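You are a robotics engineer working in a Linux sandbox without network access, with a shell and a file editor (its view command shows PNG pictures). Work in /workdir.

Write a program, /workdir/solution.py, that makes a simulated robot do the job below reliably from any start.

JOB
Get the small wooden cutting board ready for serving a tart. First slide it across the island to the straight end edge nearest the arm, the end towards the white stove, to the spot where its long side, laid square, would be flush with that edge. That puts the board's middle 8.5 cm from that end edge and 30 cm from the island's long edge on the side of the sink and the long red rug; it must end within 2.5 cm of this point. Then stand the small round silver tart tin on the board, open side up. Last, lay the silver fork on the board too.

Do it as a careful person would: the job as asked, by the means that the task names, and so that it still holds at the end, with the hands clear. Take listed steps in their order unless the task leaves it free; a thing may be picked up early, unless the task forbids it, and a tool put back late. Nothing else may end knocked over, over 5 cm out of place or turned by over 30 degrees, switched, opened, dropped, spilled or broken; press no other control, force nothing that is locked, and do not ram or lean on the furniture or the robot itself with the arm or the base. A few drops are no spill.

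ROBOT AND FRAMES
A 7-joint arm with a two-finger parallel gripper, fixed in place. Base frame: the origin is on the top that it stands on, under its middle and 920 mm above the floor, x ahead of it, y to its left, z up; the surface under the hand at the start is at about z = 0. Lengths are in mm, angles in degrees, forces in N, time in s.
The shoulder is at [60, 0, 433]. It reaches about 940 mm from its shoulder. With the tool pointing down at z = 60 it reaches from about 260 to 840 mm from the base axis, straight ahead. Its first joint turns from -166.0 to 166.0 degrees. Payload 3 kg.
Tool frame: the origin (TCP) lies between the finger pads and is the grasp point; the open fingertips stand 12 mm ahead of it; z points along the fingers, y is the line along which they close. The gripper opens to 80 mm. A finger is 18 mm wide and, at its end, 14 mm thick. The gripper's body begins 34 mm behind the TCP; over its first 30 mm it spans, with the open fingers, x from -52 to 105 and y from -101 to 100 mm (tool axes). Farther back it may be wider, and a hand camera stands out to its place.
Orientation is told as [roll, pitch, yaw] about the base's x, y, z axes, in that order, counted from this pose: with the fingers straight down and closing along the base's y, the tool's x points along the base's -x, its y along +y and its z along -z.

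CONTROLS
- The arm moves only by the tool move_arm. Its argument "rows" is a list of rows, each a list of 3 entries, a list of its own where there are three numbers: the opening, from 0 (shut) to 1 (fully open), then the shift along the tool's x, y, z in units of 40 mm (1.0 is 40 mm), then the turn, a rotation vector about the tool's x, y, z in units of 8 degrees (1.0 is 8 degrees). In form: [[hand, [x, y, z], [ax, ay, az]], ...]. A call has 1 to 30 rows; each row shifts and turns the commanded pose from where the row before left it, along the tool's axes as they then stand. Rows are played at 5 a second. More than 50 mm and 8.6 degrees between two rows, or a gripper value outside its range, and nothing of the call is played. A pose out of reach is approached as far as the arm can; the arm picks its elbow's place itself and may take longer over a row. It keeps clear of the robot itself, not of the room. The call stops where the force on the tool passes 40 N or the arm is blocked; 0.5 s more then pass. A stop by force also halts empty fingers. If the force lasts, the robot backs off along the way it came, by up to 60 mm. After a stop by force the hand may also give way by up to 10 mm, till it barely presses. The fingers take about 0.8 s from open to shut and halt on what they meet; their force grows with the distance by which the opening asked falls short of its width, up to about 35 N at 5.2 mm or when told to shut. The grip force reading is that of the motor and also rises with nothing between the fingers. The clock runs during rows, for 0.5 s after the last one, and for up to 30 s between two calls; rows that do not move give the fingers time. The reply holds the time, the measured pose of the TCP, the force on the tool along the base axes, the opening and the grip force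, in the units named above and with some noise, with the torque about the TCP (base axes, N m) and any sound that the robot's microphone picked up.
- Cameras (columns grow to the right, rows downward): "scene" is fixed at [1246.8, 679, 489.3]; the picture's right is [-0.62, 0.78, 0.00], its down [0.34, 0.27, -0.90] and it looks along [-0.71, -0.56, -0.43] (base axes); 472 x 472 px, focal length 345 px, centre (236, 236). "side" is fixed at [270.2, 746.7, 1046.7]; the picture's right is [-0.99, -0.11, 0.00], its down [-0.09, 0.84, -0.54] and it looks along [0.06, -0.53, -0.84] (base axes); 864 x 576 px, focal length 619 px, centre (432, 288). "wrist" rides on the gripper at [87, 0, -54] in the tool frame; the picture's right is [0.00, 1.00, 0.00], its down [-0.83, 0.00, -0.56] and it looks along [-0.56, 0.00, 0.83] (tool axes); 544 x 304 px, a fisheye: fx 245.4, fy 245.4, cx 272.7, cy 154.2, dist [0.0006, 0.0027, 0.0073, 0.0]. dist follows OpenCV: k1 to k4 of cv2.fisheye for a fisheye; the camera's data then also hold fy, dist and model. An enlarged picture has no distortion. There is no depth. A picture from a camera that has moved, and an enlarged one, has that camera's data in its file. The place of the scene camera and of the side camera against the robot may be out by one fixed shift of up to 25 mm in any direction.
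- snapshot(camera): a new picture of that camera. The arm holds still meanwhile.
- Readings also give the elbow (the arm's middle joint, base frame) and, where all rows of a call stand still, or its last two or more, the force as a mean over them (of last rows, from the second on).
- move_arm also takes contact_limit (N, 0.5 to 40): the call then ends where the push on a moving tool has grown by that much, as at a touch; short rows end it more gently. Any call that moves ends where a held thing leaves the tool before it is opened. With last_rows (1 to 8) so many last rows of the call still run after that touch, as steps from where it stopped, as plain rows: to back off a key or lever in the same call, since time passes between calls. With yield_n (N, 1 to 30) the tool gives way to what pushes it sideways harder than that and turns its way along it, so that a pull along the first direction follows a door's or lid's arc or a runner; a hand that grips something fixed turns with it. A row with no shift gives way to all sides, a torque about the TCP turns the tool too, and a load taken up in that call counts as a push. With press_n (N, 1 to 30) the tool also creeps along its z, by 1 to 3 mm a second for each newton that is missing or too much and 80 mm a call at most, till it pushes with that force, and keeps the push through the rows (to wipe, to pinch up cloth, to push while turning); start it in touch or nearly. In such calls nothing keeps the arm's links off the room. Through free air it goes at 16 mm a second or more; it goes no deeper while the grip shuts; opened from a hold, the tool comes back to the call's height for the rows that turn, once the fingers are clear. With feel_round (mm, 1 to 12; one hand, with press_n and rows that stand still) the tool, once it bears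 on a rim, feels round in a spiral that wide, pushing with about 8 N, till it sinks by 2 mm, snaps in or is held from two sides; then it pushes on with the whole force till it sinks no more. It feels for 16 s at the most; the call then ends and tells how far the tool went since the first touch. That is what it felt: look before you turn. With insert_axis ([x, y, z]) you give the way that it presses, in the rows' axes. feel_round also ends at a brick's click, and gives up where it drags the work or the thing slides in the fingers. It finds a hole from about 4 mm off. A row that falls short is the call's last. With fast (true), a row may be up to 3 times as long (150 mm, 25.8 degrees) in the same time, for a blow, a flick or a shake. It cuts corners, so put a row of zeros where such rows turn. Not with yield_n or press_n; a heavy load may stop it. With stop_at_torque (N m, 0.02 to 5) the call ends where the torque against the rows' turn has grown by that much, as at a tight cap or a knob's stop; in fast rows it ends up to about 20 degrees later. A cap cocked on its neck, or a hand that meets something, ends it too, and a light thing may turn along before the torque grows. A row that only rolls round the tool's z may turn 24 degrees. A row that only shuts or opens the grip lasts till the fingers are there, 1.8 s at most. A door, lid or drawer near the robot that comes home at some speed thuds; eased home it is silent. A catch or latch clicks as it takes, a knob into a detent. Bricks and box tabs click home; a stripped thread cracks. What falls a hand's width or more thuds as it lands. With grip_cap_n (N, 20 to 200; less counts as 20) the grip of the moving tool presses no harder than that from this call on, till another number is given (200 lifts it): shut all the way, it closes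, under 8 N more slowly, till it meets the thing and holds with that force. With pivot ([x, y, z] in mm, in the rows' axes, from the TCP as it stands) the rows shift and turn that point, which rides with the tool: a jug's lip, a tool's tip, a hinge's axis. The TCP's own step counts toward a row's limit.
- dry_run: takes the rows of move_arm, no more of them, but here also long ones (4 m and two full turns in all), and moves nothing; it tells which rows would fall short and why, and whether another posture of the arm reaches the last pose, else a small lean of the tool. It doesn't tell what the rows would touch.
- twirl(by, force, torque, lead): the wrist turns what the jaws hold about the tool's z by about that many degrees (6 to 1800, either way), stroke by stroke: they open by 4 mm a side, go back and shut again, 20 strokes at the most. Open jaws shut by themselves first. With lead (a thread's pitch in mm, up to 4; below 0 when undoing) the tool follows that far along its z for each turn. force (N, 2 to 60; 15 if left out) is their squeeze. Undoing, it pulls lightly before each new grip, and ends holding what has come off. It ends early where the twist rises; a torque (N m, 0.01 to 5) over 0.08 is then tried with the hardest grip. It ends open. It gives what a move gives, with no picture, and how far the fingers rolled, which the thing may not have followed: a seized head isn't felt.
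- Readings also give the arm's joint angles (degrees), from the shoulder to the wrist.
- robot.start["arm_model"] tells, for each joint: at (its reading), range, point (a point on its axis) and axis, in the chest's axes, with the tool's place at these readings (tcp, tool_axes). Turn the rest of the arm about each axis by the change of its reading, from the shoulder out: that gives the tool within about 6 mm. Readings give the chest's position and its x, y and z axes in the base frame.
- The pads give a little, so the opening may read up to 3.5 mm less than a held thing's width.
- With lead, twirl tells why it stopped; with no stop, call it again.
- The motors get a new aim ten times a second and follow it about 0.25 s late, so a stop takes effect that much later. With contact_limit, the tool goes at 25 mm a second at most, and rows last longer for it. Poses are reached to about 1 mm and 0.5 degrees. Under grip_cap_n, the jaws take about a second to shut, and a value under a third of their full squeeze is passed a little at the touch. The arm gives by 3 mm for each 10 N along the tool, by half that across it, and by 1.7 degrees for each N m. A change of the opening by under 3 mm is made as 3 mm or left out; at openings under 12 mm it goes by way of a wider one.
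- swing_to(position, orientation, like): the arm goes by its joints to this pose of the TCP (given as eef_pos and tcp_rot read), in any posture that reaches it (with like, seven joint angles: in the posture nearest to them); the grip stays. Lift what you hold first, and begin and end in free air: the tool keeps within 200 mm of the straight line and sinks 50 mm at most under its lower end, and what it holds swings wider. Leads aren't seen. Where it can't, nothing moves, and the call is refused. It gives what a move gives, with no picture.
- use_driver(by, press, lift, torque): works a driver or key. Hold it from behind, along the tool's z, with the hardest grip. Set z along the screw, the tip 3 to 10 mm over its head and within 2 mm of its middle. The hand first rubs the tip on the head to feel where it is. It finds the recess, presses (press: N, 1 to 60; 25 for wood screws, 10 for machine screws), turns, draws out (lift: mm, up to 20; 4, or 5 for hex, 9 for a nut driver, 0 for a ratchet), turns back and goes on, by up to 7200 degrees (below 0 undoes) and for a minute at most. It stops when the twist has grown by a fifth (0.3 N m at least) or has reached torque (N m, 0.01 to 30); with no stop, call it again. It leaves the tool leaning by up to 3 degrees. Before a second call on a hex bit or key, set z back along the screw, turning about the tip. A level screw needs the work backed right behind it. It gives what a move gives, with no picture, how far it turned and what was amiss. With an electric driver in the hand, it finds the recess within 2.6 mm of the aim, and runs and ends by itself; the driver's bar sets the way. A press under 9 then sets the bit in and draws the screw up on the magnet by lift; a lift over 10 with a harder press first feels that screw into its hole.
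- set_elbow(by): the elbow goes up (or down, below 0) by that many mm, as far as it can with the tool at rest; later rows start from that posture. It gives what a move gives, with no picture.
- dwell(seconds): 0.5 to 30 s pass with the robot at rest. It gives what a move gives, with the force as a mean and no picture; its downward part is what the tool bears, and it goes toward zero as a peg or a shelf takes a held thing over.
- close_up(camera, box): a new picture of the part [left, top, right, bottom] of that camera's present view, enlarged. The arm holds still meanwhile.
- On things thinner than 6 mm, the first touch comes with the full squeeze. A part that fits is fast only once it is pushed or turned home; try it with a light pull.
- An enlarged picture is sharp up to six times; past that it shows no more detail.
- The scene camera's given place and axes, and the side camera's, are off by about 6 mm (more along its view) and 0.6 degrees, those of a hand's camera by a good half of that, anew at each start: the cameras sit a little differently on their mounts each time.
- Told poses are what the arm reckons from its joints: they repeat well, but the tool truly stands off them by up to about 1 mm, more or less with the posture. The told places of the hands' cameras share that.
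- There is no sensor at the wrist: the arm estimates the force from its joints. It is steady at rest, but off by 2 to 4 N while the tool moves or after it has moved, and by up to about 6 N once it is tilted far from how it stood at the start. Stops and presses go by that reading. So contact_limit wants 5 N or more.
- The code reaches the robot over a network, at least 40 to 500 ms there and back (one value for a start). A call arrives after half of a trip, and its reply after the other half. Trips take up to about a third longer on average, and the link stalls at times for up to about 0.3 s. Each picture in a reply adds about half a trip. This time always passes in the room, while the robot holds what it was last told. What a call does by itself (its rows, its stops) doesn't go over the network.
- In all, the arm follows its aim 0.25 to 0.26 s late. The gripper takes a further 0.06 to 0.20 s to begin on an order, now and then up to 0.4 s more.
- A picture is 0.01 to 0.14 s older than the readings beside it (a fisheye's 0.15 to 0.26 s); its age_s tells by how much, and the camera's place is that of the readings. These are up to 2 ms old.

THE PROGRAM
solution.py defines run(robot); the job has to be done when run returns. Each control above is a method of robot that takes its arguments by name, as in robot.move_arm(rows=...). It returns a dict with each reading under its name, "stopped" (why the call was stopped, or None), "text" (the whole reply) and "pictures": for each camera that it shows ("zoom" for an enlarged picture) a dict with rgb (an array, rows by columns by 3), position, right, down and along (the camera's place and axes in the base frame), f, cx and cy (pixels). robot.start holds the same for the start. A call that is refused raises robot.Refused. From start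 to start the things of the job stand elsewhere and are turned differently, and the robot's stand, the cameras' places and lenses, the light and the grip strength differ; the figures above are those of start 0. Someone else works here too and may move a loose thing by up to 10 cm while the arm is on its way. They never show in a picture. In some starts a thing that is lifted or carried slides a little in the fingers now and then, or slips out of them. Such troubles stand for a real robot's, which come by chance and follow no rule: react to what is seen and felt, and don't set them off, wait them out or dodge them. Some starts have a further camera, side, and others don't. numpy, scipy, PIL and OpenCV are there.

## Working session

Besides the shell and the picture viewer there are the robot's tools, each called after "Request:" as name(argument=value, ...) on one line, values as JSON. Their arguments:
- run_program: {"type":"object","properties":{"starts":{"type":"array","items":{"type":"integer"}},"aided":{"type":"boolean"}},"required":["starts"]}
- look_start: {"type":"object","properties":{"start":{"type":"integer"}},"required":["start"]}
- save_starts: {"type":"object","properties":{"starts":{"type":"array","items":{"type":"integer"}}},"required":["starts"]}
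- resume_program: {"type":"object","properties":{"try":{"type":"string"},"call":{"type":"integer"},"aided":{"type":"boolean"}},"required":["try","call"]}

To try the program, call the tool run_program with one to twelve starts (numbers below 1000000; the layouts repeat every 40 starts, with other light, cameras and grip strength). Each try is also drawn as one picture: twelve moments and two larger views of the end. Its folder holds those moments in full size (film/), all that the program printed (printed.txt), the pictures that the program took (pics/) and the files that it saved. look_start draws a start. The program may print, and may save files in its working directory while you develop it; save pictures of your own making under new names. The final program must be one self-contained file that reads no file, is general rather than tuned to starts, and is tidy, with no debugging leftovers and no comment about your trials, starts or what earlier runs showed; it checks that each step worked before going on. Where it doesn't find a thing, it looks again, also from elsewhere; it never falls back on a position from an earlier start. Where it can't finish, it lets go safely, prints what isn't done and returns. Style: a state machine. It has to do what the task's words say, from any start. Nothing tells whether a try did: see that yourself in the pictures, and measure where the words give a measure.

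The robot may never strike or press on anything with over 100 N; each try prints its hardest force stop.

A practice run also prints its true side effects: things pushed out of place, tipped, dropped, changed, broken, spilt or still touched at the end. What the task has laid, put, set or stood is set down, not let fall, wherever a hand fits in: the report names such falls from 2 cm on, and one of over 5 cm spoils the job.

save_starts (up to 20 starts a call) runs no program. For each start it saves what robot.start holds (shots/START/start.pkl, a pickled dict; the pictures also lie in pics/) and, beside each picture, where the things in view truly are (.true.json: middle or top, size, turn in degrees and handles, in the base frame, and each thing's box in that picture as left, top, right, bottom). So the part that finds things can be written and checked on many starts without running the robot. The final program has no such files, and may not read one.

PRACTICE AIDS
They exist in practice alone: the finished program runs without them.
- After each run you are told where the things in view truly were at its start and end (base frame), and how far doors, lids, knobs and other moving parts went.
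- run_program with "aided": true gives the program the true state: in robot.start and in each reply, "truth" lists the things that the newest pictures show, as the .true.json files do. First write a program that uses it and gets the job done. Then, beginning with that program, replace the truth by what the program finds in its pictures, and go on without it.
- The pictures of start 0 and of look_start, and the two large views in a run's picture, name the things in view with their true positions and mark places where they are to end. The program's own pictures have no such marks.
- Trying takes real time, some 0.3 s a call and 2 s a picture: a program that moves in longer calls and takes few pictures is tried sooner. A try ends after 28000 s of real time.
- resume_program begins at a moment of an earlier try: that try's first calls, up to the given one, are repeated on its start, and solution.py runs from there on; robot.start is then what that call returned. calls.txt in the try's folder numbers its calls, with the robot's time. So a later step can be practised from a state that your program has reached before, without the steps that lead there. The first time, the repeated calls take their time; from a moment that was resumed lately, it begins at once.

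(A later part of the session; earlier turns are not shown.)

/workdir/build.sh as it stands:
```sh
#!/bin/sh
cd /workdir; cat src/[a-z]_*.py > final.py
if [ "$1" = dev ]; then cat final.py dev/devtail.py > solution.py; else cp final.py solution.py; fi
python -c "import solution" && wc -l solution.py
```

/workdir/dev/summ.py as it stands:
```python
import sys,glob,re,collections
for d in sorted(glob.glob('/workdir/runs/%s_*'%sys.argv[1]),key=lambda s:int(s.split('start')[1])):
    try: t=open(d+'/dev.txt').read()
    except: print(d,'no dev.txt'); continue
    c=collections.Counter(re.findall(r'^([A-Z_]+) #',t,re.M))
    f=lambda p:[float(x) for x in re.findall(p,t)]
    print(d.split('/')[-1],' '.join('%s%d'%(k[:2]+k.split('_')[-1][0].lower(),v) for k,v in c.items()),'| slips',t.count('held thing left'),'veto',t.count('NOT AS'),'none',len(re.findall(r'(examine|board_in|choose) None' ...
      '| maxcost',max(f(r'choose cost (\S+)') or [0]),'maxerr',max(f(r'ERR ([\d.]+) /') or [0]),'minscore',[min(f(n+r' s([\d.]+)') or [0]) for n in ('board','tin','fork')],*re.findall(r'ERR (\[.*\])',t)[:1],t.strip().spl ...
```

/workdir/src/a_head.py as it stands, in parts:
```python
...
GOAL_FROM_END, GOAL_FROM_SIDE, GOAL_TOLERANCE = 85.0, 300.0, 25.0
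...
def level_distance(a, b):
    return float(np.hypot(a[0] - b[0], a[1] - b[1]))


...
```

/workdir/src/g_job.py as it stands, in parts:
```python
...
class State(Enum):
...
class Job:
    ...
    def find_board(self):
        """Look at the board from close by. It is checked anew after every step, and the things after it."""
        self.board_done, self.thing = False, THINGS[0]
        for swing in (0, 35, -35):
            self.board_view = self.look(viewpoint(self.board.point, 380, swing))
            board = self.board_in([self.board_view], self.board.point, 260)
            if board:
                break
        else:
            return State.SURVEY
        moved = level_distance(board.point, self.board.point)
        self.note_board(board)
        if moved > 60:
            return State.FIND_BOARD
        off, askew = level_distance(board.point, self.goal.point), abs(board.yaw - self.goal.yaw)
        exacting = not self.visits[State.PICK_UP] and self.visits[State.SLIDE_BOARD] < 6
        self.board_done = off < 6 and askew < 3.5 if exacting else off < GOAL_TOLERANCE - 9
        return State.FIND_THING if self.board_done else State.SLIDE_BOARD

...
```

Request:
run_program(starts=[12,1,2,6,7,8], aided=true)

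```text
start 12: the program ran to its end; ended at 169 s after 99 calls; force stops 0; side effects: none; picture: runs/013_start12/film.png
truly, at the start (base frame, mm): bread board middle [291.0, 576.0, 11.0], turned -45.0 degrees; island end top [354.0, 127.0, 0.0], turned -45.0 degrees; tart tin middle [873.0, 63.0, 12.0], turned -45.0 degrees; silver fork middle [871.0, -79.0, 5.0], turned -30.0 degrees; dish cloth middle [434.0, 205.0, 1.0], its own corners [[268.0, 196.0, 1.0], [436.0, 43.0, 1.0], [592.0, 212.0, 1.0], [424.0, 365.0, 1.0]], 100% lying open
truly, at the end (base frame, mm): bread board middle [432.0, 605.0, 11.0], turned -43.0 degrees; island end top [354.0, 127.0, 0.0], turned -45.0 degrees; tart tin middle [414.0, 646.0, 34.0], turned 19.0 degrees; silver fork middle [397.0, 566.0, 27.0], turned 138.0 degrees; dish cloth middle [434.0, 205.0, 1.0], its own corners [[268.0, 196.0, 1.0], [436.0, 43.0, 1.0], [592.0, 212.0, 1.0], [424.0, 365.0, 1.0]], 100% lying open
truly, parts that move: second island drawer slides from 0 (shut) to 390 (open) mm: 0 at the start, 0 to 0 on the way, 0 at the end
The job is done.

start 1: the program ran to its end; ended at 263 s after 136 calls; force stops 0; side effects: none; picture: runs/013_start1/film.png
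truly, at the start (base frame, mm): bread board middle [110.0, 575.0, 11.0], turned -45.0 degrees; island end top [283.0, 127.0, 0.0], turned -45.0 degrees; tart tin middle [774.0, -77.0, 12.0], turned 76.0 degrees; silver fork middle [636.0, -127.0, 5.0], turned -49.0 degrees; dish cloth middle [363.0, 205.0, 1.0], its own corners [[198.0, 196.0, 1.0], [365.0, 43.0, 1.0], [521.0, 212.0, 1.0], [353.0, 365.0, 1.0]], 100% lying open; wooden spoon middle [566.0, 99.0, 4.0], turned 40.0 degrees
truly, at the end (base frame, mm): bread board middle [359.0, 607.0, 11.0], turned -40.0 degrees; island end top [283.0, 127.0, 0.0], turned -45.0 degrees; tart tin middle [332.0, 648.0, 34.0], turned 153.0 degrees; silver fork middle [326.0, 567.0, 27.0], turned 139.0 degrees; dish cloth middle [363.0, 205.0, 1.0], its own corners [[198.0, 196.0, 1.0], [365.0, 43.0, 1.0], [521.0, 212.0, 1.0], [353.0, 365.0, 1.0]], 100% lying open
truly, parts that move: second island drawer slides from 0 (shut) to 390 (open) mm: 0 at the start, 0 to 0 on the way, 0 at the end
The job is done.

start 2: the program ran to its end; ended at 237 s after 147 calls; force stops 0; side effects: none; picture: runs/013_start2/film.png
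truly, at the start (base frame, mm): bread board middle [205.0, 413.0, 11.0], turned -45.0 degrees; island end top [318.0, 92.0, 0.0], turned -45.0 degrees; tart tin middle [858.0, -95.0, 12.0], turned -31.0 degrees; silver fork middle [718.0, -147.0, 5.0], turned -34.0 degrees; walnut middle [521.0, -119.0, 13.0], turned -58.0 degrees; cake plate middle [469.0, -313.0, 17.0], turned -45.0 degrees; cake plate middle [469.0, -312.0, 10.0], turned -45.0 degrees; silver soup spoon middle [636.0, -212.0, 4.0], turned -40.0 degrees; wooden spoon middle [601.0, 64.0, 4.0], turned 40.0 degrees; knob middle [113.0, -240.0, 275.0], turned -45.0 degrees; kitchen roll middle [113.0, -240.0, 125.0], turned -45.0 degrees; walnut middle [718.0, 65.0, 13.0], turned -52.0 degrees; dish cloth middle [399.0, 170.0, 1.0], its own corners [[233.0, 161.0, 1.0], [401.0, 8.0, 1.0], [556.0, 177.0, 1.0], [388.0, 330.0, 1.0]], 100% lying open; kitchen roll stand middle [113.0, -240.0, 138.0], turned -45.0 degrees; soup bowl middle [320.0, -489.0, 31.0], turned -48.0 degrees
truly, at the end (base frame, mm): bread board middle [398.0, 575.0, 11.0], turned -41.0 degrees; island end top [318.0, 92.0, 0.0], turned -45.0 degrees; tart tin middle [379.0, 618.0, 34.0], turned 37.0 degrees; silver fork middle [372.0, 529.0, 27.0], turned 140.0 degrees; dish cloth middle [399.0, 170.0, 1.0], its own corners [[233.0, 161.0, 1.0], [401.0, 8.0, 1.0], [556.0, 177.0, 1.0], [388.0, 330.0, 1.0]], 100% lying open
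The job is done.

start 6: the program ran to its end; ended at 155 s after 83 calls; force stops 0; side effects: none; picture: runs/013_start6/film.png
truly, at the start (base frame, mm): bread board middle [134.0, 432.0, 11.0], turned -45.0 degrees; island end top [354.0, 57.0, 0.0], turned -45.0 degrees; tart tin middle [863.0, -82.0, 12.0], turned -100.0 degrees; silver fork middle [788.0, -170.0, 5.0], turned 121.0 degrees; dish cloth middle [434.0, 135.0, 1.0], its own corners [[268.0, 125.0, 1.0], [436.0, -27.0, 1.0], [592.0, 141.0, 1.0], [424.0, 294.0, 1.0]], 100% lying open; wooden spoon middle [636.0, 28.0, 4.0], turned 40.0 degrees; walnut middle [754.0, 30.0, 13.0], turned -52.0 degrees; walnut middle [556.0, -155.0, 13.0], turned -58.0 degrees; walnut middle [831.0, 80.0, 13.0], turned -46.0 degrees
truly, at the end (base frame, mm): bread board middle [432.0, 534.0, 11.0], turned -45.0 degrees; island end top [354.0, 57.0, 0.0], turned -45.0 degrees; tart tin middle [413.0, 575.0, 34.0], turned -46.0 degrees; silver fork middle [387.0, 491.0, 27.0], turned -46.0 degrees; dish cloth middle [434.0, 135.0, 1.0], its own corners [[268.0, 125.0, 1.0], [436.0, -27.0, 1.0], [592.0, 141.0, 1.0], [424.0, 294.0, 1.0]], 100% lying open
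truly, parts that move: top island drawer slides from 0 (shut) to 390 (open) mm: 0 at the start, 0 to 0 on the way, 0 at the end; second island drawer slides from 0 (shut) to 390 (open) mm: 0 at the start, 0 to 0 on the way, 0 at the end
The job is done.

start 7: the program ran to its end; ended at 144 s after 82 calls; force stops 0; side effects: none; picture: runs/013_start7/film.png
truly, at the start (base frame, mm): bread board middle [183.0, 528.0, 11.0], turned -45.0 degrees; island end top [354.0, 57.0, 0.0], turned -45.0 degrees; tart tin middle [906.0, -67.0, 12.0], turned 109.0 degrees; silver fork middle [692.0, -169.0, 5.0], turned -36.0 degrees; dish cloth middle [434.0, 135.0, 1.0], its own corners [[268.0, 125.0, 1.0], [436.0, -27.0, 1.0], [591.0, 142.0, 1.0], [423.0, 294.0, 1.0]], 100% lying open
truly, at the end (base frame, mm): bread board middle [435.0, 536.0, 11.0], turned -45.0 degrees; island end top [354.0, 57.0, 0.0], turned -45.0 degrees; tart tin middle [415.0, 579.0, 34.0], turned 168.0 degrees; silver fork middle [401.0, 499.0, 27.0], turned 134.0 degrees; dish cloth middle [434.0, 135.0, 1.0], its own corners [[268.0, 125.0, 1.0], [436.0, -27.0, 1.0], [591.0, 142.0, 1.0], [423.0, 294.0, 1.0]], 100% lying open
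truly, parts that move: top island drawer slides from 0 (shut) to 390 (open) mm: 0 at the start, 0 to 0 on the way, 0 at the end; second island drawer slides from 0 (shut) to 390 (open) mm: 0 at the start, 0 to 0 on the way, 0 at the end
The job is done.

start 8: the program ran to its end; ended at 238 s after 140 calls; force stops 0; side effects: none; picture: runs/013_start8/film.png
truly, at the start (base frame, mm): bread board middle [288.0, 639.0, 11.0], turned -45.0 degrees; island end top [283.0, 127.0, 0.0], turned -45.0 degrees; tart tin middle [870.0, -28.0, 12.0], turned 58.0 degrees; silver fork middle [682.0, -57.0, 5.0], turned 168.0 degrees; walnut middle [485.0, -84.0, 13.0], turned -58.0 degrees; cake plate middle [433.0, -277.0, 17.0], turned -45.0 degrees; cake plate middle [433.0, -277.0, 10.0], turned -45.0 degrees; silver soup spoon middle [601.0, -177.0, 4.0], turned -40.0 degrees; wooden spoon middle [566.0, 99.0, 4.0], turned 40.0 degrees; knob middle [78.0, -205.0, 275.0], turned -45.0 degrees; walnut middle [683.0, 101.0, 13.0], turned -52.0 degrees; kitchen roll middle [78.0, -205.0, 125.0], turned -45.0 degrees; soup bowl middle [285.0, -454.0, 31.0], turned -48.0 degrees; dish cloth middle [363.0, 206.0, 1.0], its own corners [[198.0, 196.0, 1.0], [365.0, 44.0, 1.0], [521.0, 212.0, 1.0], [353.0, 365.0, 1.0]], 100% lying open
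truly, at the end (base frame, mm): bread board middle [361.0, 605.0, 11.0], turned -44.0 degrees; island end top [283.0, 127.0, 0.0], turned -45.0 degrees; tart tin middle [340.0, 645.0, 34.0], turned 135.0 degrees; silver fork middle [326.0, 550.0, 27.0], turned -45.0 degrees; dish cloth middle [363.0, 206.0, 1.0], its own corners [[198.0, 196.0, 1.0], [365.0, 44.0, 1.0], [521.0, 212.0, 1.0], [353.0, 365.0, 1.0]], 100% lying open
truly, parts that move: top island drawer slides from 0 (shut) to 390 (open) mm: 0 at the start, 0 to 0 on the way, 0 at the end
The job is done.
```

```bash
cd /workdir && python dev/summ.py 013; cat runs/013_start1/dev.txt | cut -c1-200
```

```text
013_start1 SUs1 FIb9 SLb6 FIt6 PIu3 CAc2 SEd2 | slips 0 veto 1 none 0 dry 0 movefail 0 otherstops 0 | maxcost 1.9 maxerr 4.2 minscore [0.77, 0.88, 0.63] [0.  1.4 0. ] The job is done. end t=261 calls 136
013_start2 SUs1 FIb10 SLb6 FIt6 PIu3 CAc3 SEd2 | slips 1 veto 0 none 0 dry 0 movefail 0 otherstops 0 | maxcost 1.7 maxerr 3.9 minscore [0.74, 0.87, 0.85] [-1.   2.8  0. ] The job is done. end t=236 calls 147
013_start6 SUs1 FIb4 SLb1 FIt5 PIu2 CAc2 SEd2 | slips 0 veto 0 none 0 dry 0 movefail 0 otherstops 0 | maxcost 2.7 maxerr 2.1 minscore [0.74, 0.87, 0.8] [-0.5  0.6  0. ] The job is done. end t=154 calls 83
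013_start7 SUs1 FIb4 SLb1 FIt5 PIu2 CAc2 SEd2 | slips 0 veto 0 none 0 dry 0 movefail 0 otherstops 0 | maxcost 1.7 maxerr 3.8 minscore [0.73, 0.87, 0.84] [-1.1  1.   0. ] The job is done. end t=143 calls 82
013_start8 SUs1 FIb9 SLb2 FIt10 PIu5 CAc5 SEd2 | slips 3 veto 1 none 0 dry 0 movefail 0 otherstops 0 | maxcost 3.5 maxerr 3.6 minscore [0.6, 0.89, 0.77] [-0.5 -0.2  0. ] The job is done. end t=237 calls 140
013_start12 SUs1 FIb5 SLb2 FIt6 PIu3 CAc2 SEd2 | slips 0 veto 1 none 0 dry 0 movefail 0 otherstops 0 | maxcost 5.2 maxerr 5.0 minscore [0.7, 0.87, 0.78] [-2.8 -0.4  0. ] The job is done. end t=168 calls 99
SURVEY #0 t=0
   board_in bread board s0.80 at [-155, -203, 0] yaw 0 ERR 4.2 / 0.1 (tilt 0)
   mount [ 1.   4.1  3.2 -0.   0.3 -0.3] wood 0.30 goal [364. 605.   0.] -44.9 ERR [0.  1.4 0. ]
FIND_BOARD #13 t=27
   board_in bread board s0.80 at [-157, -203, 0] yaw 0 ERR 2.2 / 0.1 (tilt 0)
SLIDE_BOARD #15 t=34
   choose cost -0.6 (best -0.6) att [  0.   0. -42.] strain 0.0 [ -0. -25.  34.]
   feel 0.3 q [86, 47, 1, 118, -2, 16, 43]
FIND_BOARD #23 t=51
   board_in bread board s0.79 at [-19, -11, 0] yaw 6 ERR 1.1 / -0.0 (tilt 0)
SLIDE_BOARD #25 t=54
   choose cost -0.6 (best -0.6) att [  0.   0. -15.] strain 0.0 [  0. -25.  34.]
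   feel 0.2 q [62, 56, 3, 96, -6, 28, 19]
FIND_BOARD #33 t=68
   board_in bread board s0.79 at [-5, -3, 0] yaw 5 ERR 1.0 / -0.1 (tilt 0)
SLIDE_BOARD #35 t=71
   choose cost -0.6 (best -0.6) att [  0.   0. -14.] strain 0.0 [  0. -25.  34.]
   feel 0.2 q [61, 56, 4, 95, -6, 29, 18]
FIND_BOARD #43 t=85
   board_in bread board s0.78 at [-5, -3, 0] yaw 5 ERR 1.4 / -0.2 (tilt 0)
SLIDE_BOARD #45 t=88
   choose cost -0.6 (best -0.6) att [  0.   0. -15.] strain 0.0 [ -0. -25.  34.]
   feel 0.2 q [61, 56, 3, 95, -6, 28, 19]
FIND_BOARD #53 t=103
   board_in bread board s0.79 at [-5, -4, 0] yaw 5 ERR 1.6 / -0.2 (tilt 0)
SLIDE_BOARD #55 t=105
   choose cost -0.6 (best -0.6) att [  0.   0. -15.] strain 0.0 [  0. -25.  34.]
   feel 0.2 q [61, 56, 4, 96, -6, 28, 19]
FIND_BOARD #63 t=120
   board_in bread board s0.79 at [-5, -3, 0] yaw 5 ERR 1.9 / -0.2 (tilt 0)
SLIDE_BOARD #65 t=122
   choose cost -0.6 (best -0.6) att [  0.   0. -15.] strain 0.0 [ -0. -25.  34.]
   feel 0.4 q [60, 56, 4, 95, -7, 28, 19]
FIND_BOARD #73 t=137
   board_in bread board s0.79 at [-4, -3, 0] yaw 5 ERR 1.2 / -0.3 (tilt 0)
FIND_THING #75 t=139
   examine tart tin s0.91 at [772, -193, 0] yaw 0 ERR 0.8 / 0.0 (tilt 0) 0
PICK_UP #88 t=163
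   choose cost 0.0 (best 0.0) att [-22.   1.  -2.] strain 0.0 gripcost 0.0
   NOT AS EXPECTED; go on False
FIND_THING #91 t=168
   examine tart tin s0.90 at [772, -192, 0] yaw 0 ERR 1.0 / 0.0 (tilt 0) 0
PICK_UP #94 t=172
   choose cost 0.0 (best 0.0) att [-22.   1.  -2.] strain 0.0 gripcost 0.0
   feel -1.0 q [17, 74, -23, 68, 1, 45, 13]
   grip 0 gap 5.3 force 42.5
CARRY #99 t=182
   via [[523.0, -220.0], [297.0, -60.0]]
   choose cost 0.1 (best 0.1) att [-24.  -2.   5.] strain 0.0 [-45.  18.  22.]
SET_DOWN #103 t=195
   feel 6.3 q [84, 63, -13, 81, -20, 40, 19]
   grip 22 gap 22.4 force 0.1
FIND_BOARD #108 t=204
   board_in bread board s0.78 at [-5, -4, 0] yaw 5 ERR 1.7 / -0.2 (tilt 0)
FIND_THING #110 t=207
   examine tart tin s0.89 at [-55, 7, 22] yaw 0 ERR 1.9 / 0.0 (tilt 0) 0
FIND_THING #113 t=210
   examine silver fork s0.63 at [710, -324, 0] yaw -4 ERR 2.2 / 0.4 (tilt 0) 0
PICK_UP #116 t=218
   choose cost 0.8 (best 0.8) att [  0.   0. -37.] strain 0.0 gripcost 0.0
   feel 0.4 q [12, 56, -20, 108, 44, 24, 8]
   grip 0 gap 10.1 force 42.3
CARRY #121 t=230
   via [[556.0, -260.0], [275.0, -60.0]]
   choose cost 1.9 (best 1.9) att [ 0.  0. 76.] strain 0.0 [ -0. -52.  22.]
SET_DOWN #124 t=242
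   feel 0.0 q [55, 53, 8, 103, -15, 25, -66]
   grip 30 gap 30.1 force 0.1
FIND_BOARD #128 t=250
   board_in bread board s0.77 at [-4, -4, 0] yaw 5 ERR 1.6 / -0.3 (tilt 0)
FIND_THING #130 t=254
   examine tart tin s0.88 at [-54, 7, 22] yaw 0 ERR 1.7 / 0.0 (tilt 0) 0
FIND_THING #133 t=258
   examine silver fork s0.71 at [-3, -54, 22] yaw -177 ERR 2.9 / -0.6 (tilt 0) 0
The job is done.
end t=261 calls 136
```

```bash
cd /workdir && cat runs/013_start8/dev.txt | cut -c1-170; grep board_in runs/013_start2/dev.txt; grep -h -A3 '^SET_DOWN' runs/013_*/dev.txt | grep feel
```

```text
SURVEY #0 t=0
   board_in bread board s0.77 at [-75, -30, 0] yaw 0 ERR 3.2 / 0.2 (tilt 0)
   mount [  1.9   2.3 -10.2   0.2   0.6  -0.4] wood 0.25 goal [363. 604.   0.] -44.8 ERR [-0.5 -0.2  0. ]
FIND_BOARD #13 t=21
   board_in bread board s0.77 at [-77, -30, 0] yaw 0 ERR 2.2 / 0.2 (tilt 0)
SLIDE_BOARD #15 t=26
   choose cost -0.6 (best -0.6) att [  0.   0. -26.] strain 0.0 [ -0. -25.  34.]
   feel 0.0 q [52, 60, 21, 93, -34, 33, 46]
   NOT AS EXPECTED; go on False
FIND_BOARD #20 t=35
   board_in bread board s0.60 at [-15, -88, 0] yaw 0 ERR 3.6 / -0.8 (tilt 0)
FIND_BOARD #22 t=37
   board_in bread board s0.78 at [-15, -87, 0] yaw 1 ERR 2.6 / -0.1 (tilt 0)
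SLIDE_BOARD #24 t=40
   choose cost -0.6 (best -0.6) att [  0.   0. -22.] strain 0.0 [ -0. -25.  34.]
   feel 0.1 q [48, 51, 17, 111, -36, 23, 47]
FIND_BOARD #32 t=52
   board_in bread board s0.76 at [-1, -3, 0] yaw 0 ERR 2.6 / -0.3 (tilt 0)
FIND_THING #34 t=55
   examine tart tin s0.90 at [804, -91, 0] yaw 0 ERR 1.1 / 0.0 (tilt 0) 0
PICK_UP #47 t=75
   choose cost 0.5 (best 0.5) att [ 17. -14. -41.] strain 0.0 gripcost 0.0
   feel 1.0 q [-14, 78, 12, 59, 12, 32, 22]
   grip 0 gap 2.7 force 37.5
CARRY #52 t=85
   via [[564.0, -220.0], [322.0, -60.0]]
   choose cost 0.1 (best 0.1) att [ 20. -13. -33.] strain 0.0 [-45.  18.  22.]
      #54 move_arm stopped: stopped in row 5: the held thing left the tool; the commanded pose is now the measured one | z 65.4 F [1.2, -0.8, 0.9] gap 0.0 []
   MOVE FAILED [799. -36.  65.] [360. 614.  81.] [-16.8, 63.2, 15.3, 82.8, 15.2, 22.9, 19.3]
   grip 22 gap 22.0 force 0.1
FIND_BOARD #56 t=90
   board_in bread board s0.78 at [-1, -3, 0] yaw 0 ERR 2.6 / -0.8 (tilt 0)
FIND_THING #58 t=95
   examine tart tin s0.90 at [796, -88, 0] yaw 0 ERR 0.8 / 0.0 (tilt 0) 0
PICK_UP #62 t=102
   choose cost 0.4 (best 0.4) att [-18. -12.  34.] strain 0.0 gripcost 0.0
   feel 0.6 q [4, 79, -2, 55, -28, 38, -10]
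   grip 0 gap 2.6 force 37.0
CARRY #67 t=112
   via [[608.0, -220.0], [303.0, -60.0]]
   choose cost 0.1 (best 0.1) att [-18. -16.  41.] strain 0.0 [-45.  18.  22.]
SET_DOWN #71 t=123
   feel 6.7 q [68, 56, 0, 95, -57, 22, 10]
   grip 22 gap 22.0 force 0.1
FIND_BOARD #76 t=131
   board_in bread board s0.77 at [-1, -3, 0] yaw 0 ERR 2.6 / -0.8 (tilt 0)
FIND_THING #78 t=134
   examine tart tin s0.90 at [-46, 12, 22] yaw 0 ERR 1.8 / 0.0 (tilt 0) 0
FIND_THING #81 t=137
   examine silver fork s0.82 at [692, -243, 0] yaw -147 ERR 1.4 / -0.0 (tilt 0) 0
PICK_UP #84 t=143
   choose cost 0.1 (best 0.1) att [ 0.  0. -7.] strain 0.0 gripcost 0.0
   feel 0.5 q [-1, 58, -4, 97, 8, 26, 2]
   grip 0 gap 10.1 force 37.2
CARRY #89 t=152
   via [[563.0, -260.0], [281.0, -60.0]]
   choose cost 3.4 (best 3.4) att [ 0.  0. 70.] strain 0.0 [ 15. -62.  22.]
      #91 move_arm stopped: stopped in row 4: the held thing left the tool; the commanded pose is now the measured one | z 66.7 F [0.4, -0.4, -0.5] gap 0.0 []
   MOVE FAILED [688. -53.  67.] [316. 559.  70.] [0.1, 49.4, -4.7, 103.5, 7.2, 27.2, 2.4]
   grip 30 gap 30.0 force 0.0
FIND_BOARD #93 t=157
   board_in bread board s0.77 at [-1, -3, 0] yaw 0 ERR 2.6 / -0.8 (tilt 0)
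FIND_THING #95 t=162
   examine tart tin s0.89 at [-46, 12, 22] yaw 0 ERR 1.8 / 0.0 (tilt 0) 0
FIND_THING #98 t=165
   examine silver fork s0.81 at [691, -239, 0] yaw -149 ERR 1.5 / 0.2 (tilt 0) 0
PICK_UP #101 t=171
   choose cost 0.1 (best 0.1) att [ 0.  0. -9.] strain 0.0 gripcost 0.0
   feel 0.2 q [-1, 58, -3, 96, 7, 26, 5]
   grip 0 gap 10.1 force 36.9
CARRY #106 t=181
   via [[562.0, -260.0], [281.0, -60.0]]
   choose cost 3.5 (best 3.5) att [ 0.  0. 70.] strain 0.0 [ 15. -62.  22.]
      #108 move_arm stopped: stopped in row 5: the held thing left the tool; the commanded pose is now the measured one | z 66.3 F [0.8, -1.2, -0.6] gap 0.0 []
   MOVE FAILED [661. -30.  66.] [316. 559.  70.] [1.4, 46.2, -3.8, 110.6, 5.9, 23.2, 5.2]
   grip 30 gap 30.0 force 0.0
FIND_BOARD #110 t=186
   board_in bread board s0.77 at [-1, -3, 0] yaw 0 ERR 2.6 / -0.8 (tilt 0)
FIND_THING #112 t=192
   examine tart tin s0.89 at [-46, 12, 22] yaw 0 ERR 1.7 / 0.0 (tilt 0) 0
FIND_THING #115 t=194
   examine silver fork s0.81 at [689, -236, 0] yaw -148 ERR 1.5 / 0.3 (tilt 0) 0
PICK_UP #119 t=201
   choose cost 0.1 (best 0.1) att [ 0.  0. -8.] strain 0.0 gripcost 0.0
   feel 0.4 q [-2, 58, -3, 96, 6, 26, 4]
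   grip 0 gap 10.1 force 36.8
CARRY #124 t=211
   via [[560.0, -260.0], [279.0, -60.0]]
   choose cost 3.5 (best 3.5) att [ 0.  0. 70.] strain 0.0 [ 15. -62.  22.]
SET_DOWN #128 t=221
   feel 0.5 q [43, 56, 21, 103, -38, 29, -46]
   grip 30 gap 29.6 force 0.2
FIND_BOARD #132 t=229
   board_in bread board s0.75 at [-1, -3, 0] yaw 0 ERR 2.6 / -0.8 (tilt 0)
FIND_THING #134 t=232
   examine tart tin s0.90 at [-46, 11, 22] yaw 0 ERR 2.0 / 0.0 (tilt 0) 0
FIND_THING #137 t=234
   examine silver fork s0.77 at [12, -65, 22] yaw 1 ERR 1.0 / 0.8 (tilt 0) 0
The job is done.
end t=237 calls 140
   board_in bread board s0.77 at [-25, -250, 0] yaw 0 ERR 0.6 / 0.1 (tilt 0)
   board_in bread board s0.78 at [-27, -250, 0] yaw 0 ERR 2.1 / 0.1 (tilt 0)
   board_in bread board s0.75 at [-2, -8, 0] yaw 5 ERR 0.5 / 0.3 (tilt 0)
   board_in bread board s0.76 at [-3, -4, 0] yaw 4 ERR 1.0 / -0.0 (tilt 0)
   board_in bread board s0.76 at [-3, -4, 0] yaw 4 ERR 1.2 / -0.1 (tilt 0)
   board_in bread board s0.76 at [-3, -4, 0] yaw 4 ERR 0.7 / -0.2 (tilt 0)
   board_in bread board s0.75 at [-3, -3, 0] yaw 4 ERR 1.1 / -0.2 (tilt 0)
   board_in bread board s0.75 at [-3, -3, 0] yaw 4 ERR 1.0 / -0.1 (tilt 0)
   board_in bread board s0.76 at [-3, -3, 0] yaw 4 ERR 1.0 / -0.2 (tilt 0)
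   board_in bread board s0.74 at [-3, -3, 0] yaw 4 ERR 0.9 / -0.1 (tilt 0)
   board_in bread board s0.75 at [-4, 3, 0] yaw 4 ERR 1.2 / 0.1 (tilt 0)
   feel 6.3 q [84, 63, -13, 81, -20, 40, 19]
   feel 0.0 q [55, 53, 8, 103, -15, 25, -66]
   feel 4.7 q [54, 62, 5, 84, 40, 28, -6]
   feel 1.5 q [21, 67, 36, 95, -26, 29, -76]
   feel 3.2 q [30, 68, 31, 84, -7, 39, -8]
   feel 0.3 q [32, 57, 26, 103, -45, 31, -51]
   feel 9.0 q [32, 56, 24, 107, 13, 8, 15]
   feel 0.1 q [27, 56, 26, 108, -42, 25, -52]
   feel 3.7 q [62, 54, -4, 112, -5, -10, -80]
   feel 0.3 q [56, 51, -1, 108, 3, 21, -82]
   feel 6.7 q [68, 56, 0, 95, -57, 22, 10]
   feel 0.5 q [43, 56, 21, 103, -38, 29, -46]
```

```bash
cd /workdir && grep -h 'held thing left' runs/01[1-3]_*/dev.txt | cut -c1-60,135-200; python - <<'E'
def sub(f,a,b):
    s=open(f).read(); assert s.count(a)==1,(f,a,s.count(a)); open(f,'w').write(s.replace(a,b))
sub('src/g_job.py','''        off, askew = level_distance(board.point, self.goal.point), abs(board.yaw - self.goal.yaw)
        exacting = not self.visits[State.PICK_UP] and self.visits[State.SLIDE_BOARD] < 6
        self.board_done = off < 6 and askew < 3.5 if exacting else off < GOAL_TOLERANCE - 9
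''','''        exacting = not self.visits[State.PICK_UP] and self.visits[State.SLIDE_BOARD] < 5
        self.board_done = level_distance(board.point, self.goal.point) < (7 if exacting else GOAL_TOLERANCE - 9)
''')
E
./build.sh dev
```

```text
      #87 move_arm stopped: stopped in row 8: the held thing, -3.1, 0.7] gap 0.0 []
      #55 move_arm stopped: stopped in row 4: the held thing, -1.7, 0.6] gap 0.0 []
      #84 move_arm stopped: stopped in row 4: the held thing, -0.2, 0.4] gap 0.0 []
      #96 move_arm stopped: stopped in row 10: the held thin8, -2.0, -0.3] gap 0.0 []
      #54 move_arm stopped: stopped in row 5: the held thing, -0.8, 0.9] gap 0.0 []
      #91 move_arm stopped: stopped in row 4: the held thing, -0.4, -0.5] gap 0.0 []
      #108 move_arm stopped: stopped in row 5: the held thin8, -1.2, -0.6] gap 0.0 []
1176 solution.py
```

Request:
run_program(starts=[10,11,13,15,16,17,18,19], aided=true)

```text
start 10: the program ran to its end; ended at 225 s after 132 calls; force stops 0; side effects: none; picture: runs/014_start10/film.png
truly, at the start (base frame, mm): bread board middle [376.0, 571.0, 11.0], turned -45.0 degrees; island end top [354.0, 127.0, 0.0], turned -45.0 degrees; tart tin middle [810.0, -83.0, 12.0], turned -144.0 degrees; silver fork middle [707.0, -127.0, 5.0], turned -49.0 degrees; dish cloth middle [434.0, 205.0, 1.0], its own corners [[268.0, 196.0, 1.0], [436.0, 43.0, 1.0], [592.0, 212.0, 1.0], [424.0, 365.0, 1.0]], 100% lying open; wooden spoon middle [636.0, 99.0, 4.0], turned 40.0 degrees
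truly, at the end (base frame, mm): bread board middle [426.0, 612.0, 11.0], turned -45.0 degrees; island end top [354.0, 127.0, 0.0], turned -45.0 degrees; tart tin middle [443.0, 647.0, 34.0], turned -30.0 degrees; silver fork middle [392.0, 572.0, 27.0], turned 136.0 degrees; dish cloth middle [434.0, 205.0, 1.0], its own corners [[268.0, 196.0, 1.0], [436.0, 43.0, 1.0], [592.0, 212.0, 1.0], [424.0, 365.0, 1.0]], 100% lying open
The job is done.

start 11: the program ran to its end; ended at 176 s after 92 calls; force stops 0; side effects: none; picture: runs/014_start11/film.png
truly, at the start (base frame, mm): bread board middle [273.0, 609.0, 11.0], turned -45.0 degrees; island end top [389.0, 92.0, 0.0], turned -45.0 degrees; tart tin middle [842.0, -118.0, 12.0], turned 151.0 degrees; silver fork middle [747.0, -147.0, 5.0], turned 136.0 degrees; cake plate middle [539.0, -313.0, 17.0], turned -45.0 degrees; walnut middle [591.0, -119.0, 13.0], turned -58.0 degrees; cake plate middle [539.0, -312.0, 10.0], turned -45.0 degrees; knob middle [184.0, -240.0, 275.0], turned -45.0 degrees; kitchen roll middle [184.0, -240.0, 125.0], turned -45.0 degrees; silver soup spoon middle [707.0, -212.0, 4.0], turned -40.0 degrees; kitchen roll stand middle [184.0, -240.0, 138.0], turned -45.0 degrees; soup bowl middle [391.0, -489.0, 31.0], turned -48.0 degrees; wooden spoon middle [672.0, 64.0, 4.0], turned 40.0 degrees; dish cloth middle [469.0, 170.0, 1.0], its own corners [[304.0, 161.0, 1.0], [472.0, 8.0, 1.0], [627.0, 177.0, 1.0], [459.0, 330.0, 1.0]], 100% lying open; stoneware mug middle [197.0, -482.0, 46.0], turned 45.0 degrees
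truly, at the end (base frame, mm): bread board middle [471.0, 571.0, 11.0], turned -45.0 degrees; island end top [389.0, 92.0, 0.0], turned -45.0 degrees; tart tin middle [448.0, 615.0, 34.0], turned -156.0 degrees; silver fork middle [429.0, 528.0, 27.0], turned -43.0 degrees; dish cloth middle [469.0, 170.0, 1.0], its own corners [[304.0, 161.0, 1.0], [472.0, 8.0, 1.0], [627.0, 177.0, 1.0], [459.0, 330.0, 1.0]], 100% lying open
The job is done.

start 13: the program ran to its end; ended at 186 s after 97 calls; force stops 0; side effects: none; picture: runs/014_start13/film.png
truly, at the start (base frame, mm): bread board middle [114.0, 496.0, 11.0], turned -45.0 degrees; island end top [318.0, 92.0, 0.0], turned -45.0 degrees; tart tin middle [870.0, -14.0, 12.0], turned -116.0 degrees; silver fork middle [672.0, -162.0, 5.0], turned -49.0 degrees; wooden spoon middle [601.0, 64.0, 4.0], turned 40.0 degrees; dish cloth middle [399.0, 170.0, 1.0], its own corners [[233.0, 161.0, 1.0], [401.0, 8.0, 1.0], [556.0, 177.0, 1.0], [388.0, 330.0, 1.0]], 100% lying open; walnut middle [718.0, 65.0, 13.0], turned -52.0 degrees; walnut middle [521.0, -119.0, 13.0], turned -58.0 degrees; walnut middle [796.0, 115.0, 13.0], turned -46.0 degrees
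truly, at the end (base frame, mm): bread board middle [395.0, 570.0, 11.0], turned -43.0 degrees; island end top [318.0, 92.0, 0.0], turned -45.0 degrees; tart tin middle [372.0, 614.0, 34.0], turned -50.0 degrees; silver fork middle [359.0, 532.0, 27.0], turned 137.0 degrees; dish cloth middle [399.0, 170.0, 1.0], its own corners [[233.0, 161.0, 1.0], [401.0, 8.0, 1.0], [556.0, 177.0, 1.0], [388.0, 330.0, 1.0]], 100% lying open
truly, parts that move: second island drawer slides from 0 (shut) to 390 (open) mm: 0 at the start, 0 to 0 on the way, 0 at the end
The job is done.

start 15: the program ran to its end; ended at 154 s after 89 calls; force stops 0; side effects: none; picture: runs/014_start15/film.png
truly, at the start (base frame, mm): bread board middle [178.0, 501.0, 11.0], turned -45.0 degrees; island end top [283.0, 127.0, 0.0], turned -45.0 degrees; tart tin middle [836.0, 21.0, 12.0], turned -20.0 degrees; silver fork middle [636.0, -127.0, 5.0], turned -49.0 degrees; dish cloth middle [363.0, 206.0, 1.0], its own corners [[198.0, 196.0, 1.0], [365.0, 44.0, 1.0], [521.0, 212.0, 1.0], [353.0, 365.0, 1.0]], 100% lying open; wooden spoon middle [566.0, 99.0, 4.0], turned 40.0 degrees
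truly, at the end (base frame, mm): bread board middle [364.0, 607.0, 11.0], turned -45.0 degrees; island end top [283.0, 127.0, 0.0], turned -45.0 degrees; tart tin middle [349.0, 650.0, 34.0], turned 33.0 degrees; silver fork middle [327.0, 567.0, 27.0], turned 135.0 degrees; dish cloth middle [363.0, 206.0, 1.0], its own corners [[198.0, 196.0, 1.0], [365.0, 44.0, 1.0], [521.0, 212.0, 1.0], [353.0, 365.0, 1.0]], 100% lying open
truly, parts that move: top island drawer slides from 0 (shut) to 390 (open) mm: 0 at the start, 0 to 0 on the way, 0 at the end; second island drawer slides from 0 (shut) to 390 (open) mm: 0 at the start, 0 to 0 on the way, 0 at the end
The job is done.

start 16: the program ran to its end; ended at 206 s after 103 calls; force stops 0; side effects: none; picture: runs/014_start16/film.png
truly, at the start (base frame, mm): bread board middle [350.0, 177.0, 11.0], turned -90.0 degrees; island end top [190.0, -210.0, 0.0], turned -90.0 degrees; tart tin middle [539.0, -662.0, 12.0], turned -59.0 degrees; silver fork middle [355.0, -594.0, 5.0], turned 14.0 degrees; dish cloth middle [302.0, -212.0, 1.0], its own corners [[178.0, -101.0, 1.0], [189.0, -328.0, 1.0], [418.0, -318.0, 1.0], [407.0, -92.0, 1.0]], 100% lying open; wooden spoon middle [370.0, -430.0, 4.0], turned -5.0 degrees; walnut middle [454.0, -512.0, 13.0], turned -97.0 degrees; walnut middle [544.0, -532.0, 13.0], turned -91.0 degrees; walnut middle [184.0, -502.0, 13.0], turned -103.0 degrees
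truly, at the end (base frame, mm): bread board middle [584.0, 70.0, 11.0], turned -91.0 degrees; island end top [190.0, -210.0, 0.0], turned -90.0 degrees; tart tin middle [600.0, 112.0, 34.0], turned -2.0 degrees; silver fork middle [531.0, 67.0, 27.0], turned 90.0 degrees; dish cloth middle [302.0, -212.0, 1.0], its own corners [[178.0, -101.0, 1.0], [189.0, -328.0, 1.0], [418.0, -318.0, 1.0], [407.0, -92.0, 1.0]], 100% lying open
truly, parts that move: top island drawer slides from 0 (shut) to 390 (open) mm: 0 at the start, 0 to 0 on the way, 0 at the end; second island drawer slides from 0 (shut) to 390 (open) mm: 0 at the start, 0 to 0 on the way, 0 at the end
The job is done.

start 17: the program ran to its end; ended at 183 s after 99 calls; force stops 0; side effects: none; picture: runs/014_start17/film.png
truly, at the start (base frame, mm): bread board middle [186.0, 377.0, 11.0], turned -45.0 degrees; island end top [318.0, 92.0, 0.0], turned -45.0 degrees; tart tin middle [888.0, 42.0, 12.0], turned 102.0 degrees; silver fork middle [662.0, -136.0, 5.0], turned 136.0 degrees; dish cloth middle [399.0, 170.0, 1.0], its own corners [[233.0, 161.0, 1.0], [401.0, 8.0, 1.0], [556.0, 177.0, 1.0], [388.0, 329.0, 1.0]], 100% lying open; wooden spoon middle [601.0, 64.0, 4.0], turned 40.0 degrees
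truly, at the end (base frame, mm): bread board middle [398.0, 571.0, 11.0], turned -45.0 degrees; island end top [318.0, 92.0, 0.0], turned -45.0 degrees; tart tin middle [380.0, 611.0, 34.0], turned 162.0 degrees; silver fork middle [352.0, 527.0, 27.0], turned -44.0 degrees; dish cloth middle [399.0, 170.0, 1.0], its own corners [[233.0, 161.0, 1.0], [401.0, 8.0, 1.0], [556.0, 177.0, 1.0], [388.0, 329.0, 1.0]], 100% lying open
truly, parts that move: top island drawer slides from 0 (shut) to 390 (open) mm: 0 at the start, 0 to 0 on the way, 0 at the end; second island drawer slides from 0 (shut) to 390 (open) mm: 0 at the start, 0 to 0 on the way, 0 at the end
The job is done.

start 18: the program ran to its end; ended at 169 s after 90 calls; force stops 0; side effects: none; picture: runs/014_start18/film.png
truly, at the start (base frame, mm): bread board middle [239.0, 665.0, 11.0], turned -45.0 degrees; island end top [354.0, 127.0, 0.0], turned -45.0 degrees; tart tin middle [897.0, 8.0, 12.0], turned -158.0 degrees; silver fork middle [729.0, -94.0, 5.0], turned 130.0 degrees; walnut middle [556.0, -84.0, 13.0], turned -58.0 degrees; wooden spoon middle [636.0, 99.0, 4.0], turned 40.0 degrees; dish cloth middle [434.0, 206.0, 1.0], its own corners [[268.0, 196.0, 1.0], [436.0, 44.0, 1.0], [591.0, 212.0, 1.0], [423.0, 365.0, 1.0]], 100% lying open; cake plate middle [504.0, -277.0, 17.0], turned -45.0 degrees; cake plate middle [504.0, -277.0, 10.0], turned -45.0 degrees; silver soup spoon middle [672.0, -177.0, 4.0], turned -40.0 degrees; walnut middle [754.0, 101.0, 13.0], turned -52.0 degrees; kitchen roll middle [149.0, -205.0, 125.0], turned -45.0 degrees
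truly, at the end (base frame, mm): bread board middle [430.0, 608.0, 11.0], turned -44.0 degrees; island end top [354.0, 127.0, 0.0], turned -45.0 degrees; tart tin middle [409.0, 649.0, 34.0], turned -93.0 degrees; silver fork middle [394.0, 554.0, 27.0], turned -44.0 degrees; dish cloth middle [434.0, 206.0, 1.0], its own corners [[268.0, 196.0, 1.0], [436.0, 44.0, 1.0], [591.0, 212.0, 1.0], [423.0, 365.0, 1.0]], 100% lying open
truly, parts that move: top island drawer slides from 0 (shut) to 390 (open) mm: 0 at the start, 0 to 0 on the way, 0 at the end; second island drawer slides from 0 (shut) to 390 (open) mm: 0 at the start, 0 to 0 on the way, 0 at the end
The job is done.

start 19: the program ran to its end; ended at 164 s after 88 calls; force stops 0; side effects: none; picture: runs/014_start19/film.png
truly, at the start (base frame, mm): bread board middle [359.0, 465.0, 11.0], turned -45.0 degrees; island end top [283.0, 57.0, 0.0], turned -45.0 degrees; tart tin middle [880.0, -7.0, 12.0], turned 71.0 degrees; silver fork middle [735.0, -121.0, 5.0], turned -140.0 degrees; dish cloth middle [363.0, 135.0, 1.0], its own corners [[198.0, 125.0, 1.0], [365.0, -27.0, 1.0], [521.0, 142.0, 1.0], [353.0, 294.0, 1.0]], 100% lying open
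truly, at the end (base frame, mm): bread board middle [367.0, 530.0, 11.0], turned -45.0 degrees; island end top [283.0, 57.0, 0.0], turned -45.0 degrees; tart tin middle [351.0, 578.0, 34.0], turned 128.0 degrees; silver fork middle [320.0, 488.0, 27.0], turned -45.0 degrees; dish cloth middle [363.0, 135.0, 1.0], its own corners [[198.0, 125.0, 1.0], [365.0, -27.0, 1.0], [521.0, 142.0, 1.0], [353.0, 294.0, 1.0]], 100% lying open
The job is done.
```

```bash
cd /workdir && python dev/summ.py 014; cat runs/014_start10/dev.txt | cut -c1-170
```

```text
014_start10 SUs1 FIb7 SLb1 FIt10 PIu6 CAc5 SEd2 | slips 4 veto 1 none 0 dry 0 movefail -1 otherstops 0 | maxcost 1.9 maxerr 2.8 minscore [0.73, 0.85, 0.67] [-0.3  0.7  0. ] The job is done. end t=224 calls 132
014_start11 SUs1 FIb6 SLb2 FIt5 PIu2 CAc2 SEd2 | slips 0 veto 1 none 0 dry 0 movefail 0 otherstops 0 | maxcost 2.5 maxerr 3.9 minscore [0.59, 0.87, 0.85] [1.6 1.7 0. ] The job is done. end t=174 calls 92
014_start13 SUs1 FIb5 SLb2 FIt6 PIu3 CAc2 SEd2 | slips 0 veto 1 none 0 dry 0 movefail 0 otherstops 0 | maxcost 1.9 maxerr 3.5 minscore [0.71, 0.89, 0.81] [-1.   1.2  0. ] The job is done. end t=184 calls 97
014_start15 SUs1 FIb4 SLb1 FIt6 PIu3 CAc2 SEd2 | slips 0 veto 1 none 0 dry 0 movefail 0 otherstops 0 | maxcost 1.8 maxerr 3.9 minscore [0.78, 0.86, 0.76] [-1.2  0.8  0. ] The job is done. end t=152 calls 89
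014_start16 SUs1 FIb7 SLb3 FIt5 PIu2 CAc2 SEd2 | slips 0 veto 0 none 0 dry 0 movefail 0 otherstops 0 | maxcost 5.7 maxerr 2.7 minscore [0.57, 0.87, 0.86] [1.3 0.1 0. ] The job is done. end t=204 calls 103
014_start17 SUs1 FIb5 SLb2 FIt6 PIu3 CAc2 SEd2 | slips 0 veto 1 none 0 dry 0 movefail 0 otherstops 0 | maxcost 2.4 maxerr 3.2 minscore [0.79, 0.81, 0.68] [-1.4  3.8  0. ] The job is done. end t=181 calls 99
014_start18 SUs1 FIb6 SLb2 FIt5 PIu2 CAc2 SEd2 | slips 0 veto 1 none 0 dry 0 movefail 0 otherstops 0 | maxcost 4.1 maxerr 2.5 minscore [0.52, 0.89, 0.84] [-2.7 -0.4  0. ] The job is done. end t=168 calls 90
014_start19 SUs1 FIb5 SLb2 FIt5 PIu2 CAc2 SEd2 | slips 0 veto 1 none 0 dry 0 movefail 0 otherstops 0 | maxcost 1.0 maxerr 4.1 minscore [0.69, 0.89, 0.85] [ 0.1 -0.9  0. ] The job is done. end t=162 calls 88
SURVEY #0 t=0
   board_in bread board s0.75 at [-17, -65, 0] yaw 0 ERR 0.2 / -0.1 (tilt 0)
   mount [ 2.8 -3.1 -6.  -0.1  0.  -0.4] wood 0.27 goal [434. 605.   0.] -45.1 ERR [-0.3  0.7  0. ]
FIND_BOARD #13 t=24
   board_in bread board s0.81 at [-17, -68, 0] yaw 0 ERR 2.4 / -0.1 (tilt 0)
SLIDE_BOARD #15 t=29
   choose cost -0.6 (best -0.6) att [  0.   0. -17.] strain 0.0 [  0. -25.  34.]
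   feel 0.2 q [61, 53, 1, 102, -1, 25, 17]
FIND_BOARD #23 t=42
   board_in bread board s0.79 at [2, 0, 0] yaw 0 ERR 1.5 / -0.1 (tilt 0)
FIND_THING #25 t=44
   examine tart tin s0.89 at [751, -220, 0] yaw 0 ERR 1.2 / 0.0 (tilt 0) 0
PICK_UP #38 t=64
   choose cost 0.1 (best 0.1) att [22. -2. -6.] strain 0.0 gripcost 0.0
   feel 0.7 q [-10, 76, -5, 58, 35, 51, -20]
   grip 0 gap 5.8 force 22.3
CARRY #43 t=74
   via [[540.0, -220.0], [309.0, -60.0]]
   choose cost 0.1 (best 0.1) att [ 23.  -6. -13.] strain 0.0 [-45.  18.  22.]
      #45 move_arm stopped: stopped in row 25: the held thing left the tool; the commanded pose is now the measured one | z 65.5 F [1.7, -0.6, 1.1] gap 0.0 []
   MOVE FAILED [612. 317.  66.] [443. 621.  81.] [19.2, 50.9, 8.5, 101.5, 35.7, 30.0, -24.5]
   grip 22 gap 22.0 force 0.2
FIND_BOARD #47 t=82
   board_in bread board s0.79 at [2, 0, 0] yaw 0 ERR 1.5 / -0.1 (tilt 0)
FIND_THING #49 t=86
   examine tart tin s0.89 at [330, -85, 0] yaw 0 ERR 0.9 / 0.0 (tilt 0) 0
PICK_UP #52 t=89
   choose cost 0.0 (best 0.0) att [22. -0. -1.] strain 0.0 gripcost 0.0
   feel -0.5 q [16, 57, 8, 97, 30, 32, -31]
   grip 0 gap 2.9 force 21.9
CARRY #57 t=99
   via [[257.0, -100.0], [147.0, -140.0]]
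   choose cost 0.0 (best 0.0) att [24. -1. -3.] strain 0.0 [-45.  18.  22.]
      #59 move_arm stopped: stopped in row 8: the held thing left the tool; the commanded pose is now the measured one | z 66.8 F [0.8, -0.8, 0.7] gap 0.0 []
   MOVE FAILED [553. 345.  67.] [448. 626.  81.] [20.0, 48.0, 12.1, 107.6, 29.1, 30.2, -31.1]
   grip 22 gap 22.0 force 0.1
FIND_BOARD #61 t=104
   board_in bread board s0.79 at [2, 0, 0] yaw 0 ERR 1.5 / -0.1 (tilt 0)
FIND_THING #63 t=107
   examine tart tin s0.90 at [277, -99, 0] yaw 0 ERR 1.2 / 0.0 (tilt 0) 0
PICK_UP #66 t=110
   choose cost 0.0 (best 0.0) att [-22.   1.  -3.] strain 0.0 gripcost 0.0
   feel -1.0 q [56, 56, -15, 102, -20, 29, 29]
   grip 0 gap 3.1 force 22.2
CARRY #71 t=120
   via [[168.0, -140.0], [97.0, -140.0]]
   choose cost 0.1 (best 0.1) att [-24.  -0.   1.] strain 0.0 [-45.  18.  22.]
SET_DOWN #73 t=125
      #75 move_arm stopped: stopped in row 13: the held thing left the tool; the commanded pose is now the measured one | z 54.0 F [0.2, 0.6, 0.8] gap 0.0 []
   feel -7.2 q [73, 72, -7, 62, -22, 50, 21]
   grip 22 gap 21.4 force 0.1
FIND_BOARD #80 t=136
   board_in bread board s0.73 at [-11, -3, 0] yaw 0 ERR 1.4 / -0.1 (tilt 0)
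FIND_THING #82 t=139
   examine tart tin s0.85 at [-25, 34, 22] yaw 0 ERR 2.0 / 0.0 (tilt 0) 0
FIND_THING #85 t=141
   examine silver fork s0.67 at [711, -323, 0] yaw -4 ERR 1.2 / 0.2 (tilt 0) 0
PICK_UP #89 t=149
   choose cost 1.2 (best 1.2) att [ -3.  -4. -39.] strain 0.0 gripcost 0.2
   feel 0.5 q [8, 61, -17, 96, 28, 23, 22]
   grip 0 gap 10.6 force 22.1
CARRY #94 t=159
   via [[483.0, -220.0], [377.0, -60.0]]
   choose cost 1.9 (best 1.9) att [ 5. -1. 76.] strain 0.0 [ -0. -52.  22.]
      #97 move_arm stopped: stopped in row 8: the held thing left the tool; the commanded pose is now the measured one | z 66.7 F [1.4, -0.4, -0.2] gap 0.0 []
   MOVE FAILED [581. 379.  67.] [398. 563.  71.] [18.7, 52.7, 16.8, 100.2, -18.2, 29.0, -66.8]
   grip 30 gap 30.0 force 0.1
FIND_BOARD #99 t=172
   board_in bread board s0.73 at [-11, -3, 0] yaw 0 ERR 1.4 / -0.1 (tilt 0)
FIND_THING #101 t=175
   examine tart tin s0.86 at [-25, 34, 22] yaw 0 ERR 1.9 / 0.0 (tilt 0) 0
FIND_THING #104 t=178
   examine silver fork s0.76 at [290, -47, 0] yaw 152 ERR 2.0 / -0.3 (tilt 0) 0
PICK_UP #107 t=181
   choose cost 0.8 (best 0.8) att [ 0.  0. 74.] strain 0.0 gripcost 0.0
   NOT AS EXPECTED; go on False
FIND_THING #110 t=187
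   examine silver fork s0.82 at [299, 6, 0] yaw 150 ERR 2.1 / 0.1 (tilt 0) 0
PICK_UP #113 t=191
   choose cost 0.8 (best 0.8) att [ 0.  0. 72.] strain 0.0 gripcost 0.0
   feel -0.1 q [22, 69, 14, 75, -21, 38, -62]
   grip 0 gap 10.1 force 22.2
CARRY #118 t=203
   via [[215.0, -60.0], [118.0, -100.0]]
   choose cost 0.1 (best 0.1) att [ 0.  0. 76.] strain 0.0 [ -0. -52.  22.]
SET_DOWN #120 t=208
   feel -0.2 q [41, 60, 19, 92, -31, 34, -58]
   grip 30 gap 30.1 force 0.0
FIND_BOARD #124 t=216
   board_in bread board s0.73 at [-11, 0, 0] yaw 0 ERR 0.5 / -0.1 (tilt 0)
FIND_THING #126 t=219
   examine tart tin s0.86 at [-25, 36, 22] yaw 0 ERR 1.2 / 0.0 (tilt 0) 0
FIND_THING #129 t=222
   examine silver fork s0.78 at [-10, -53, 22] yaw -179 ERR 2.8 / -0.5 (tilt 0) 0
The job is done.
end t=224 calls 132
```

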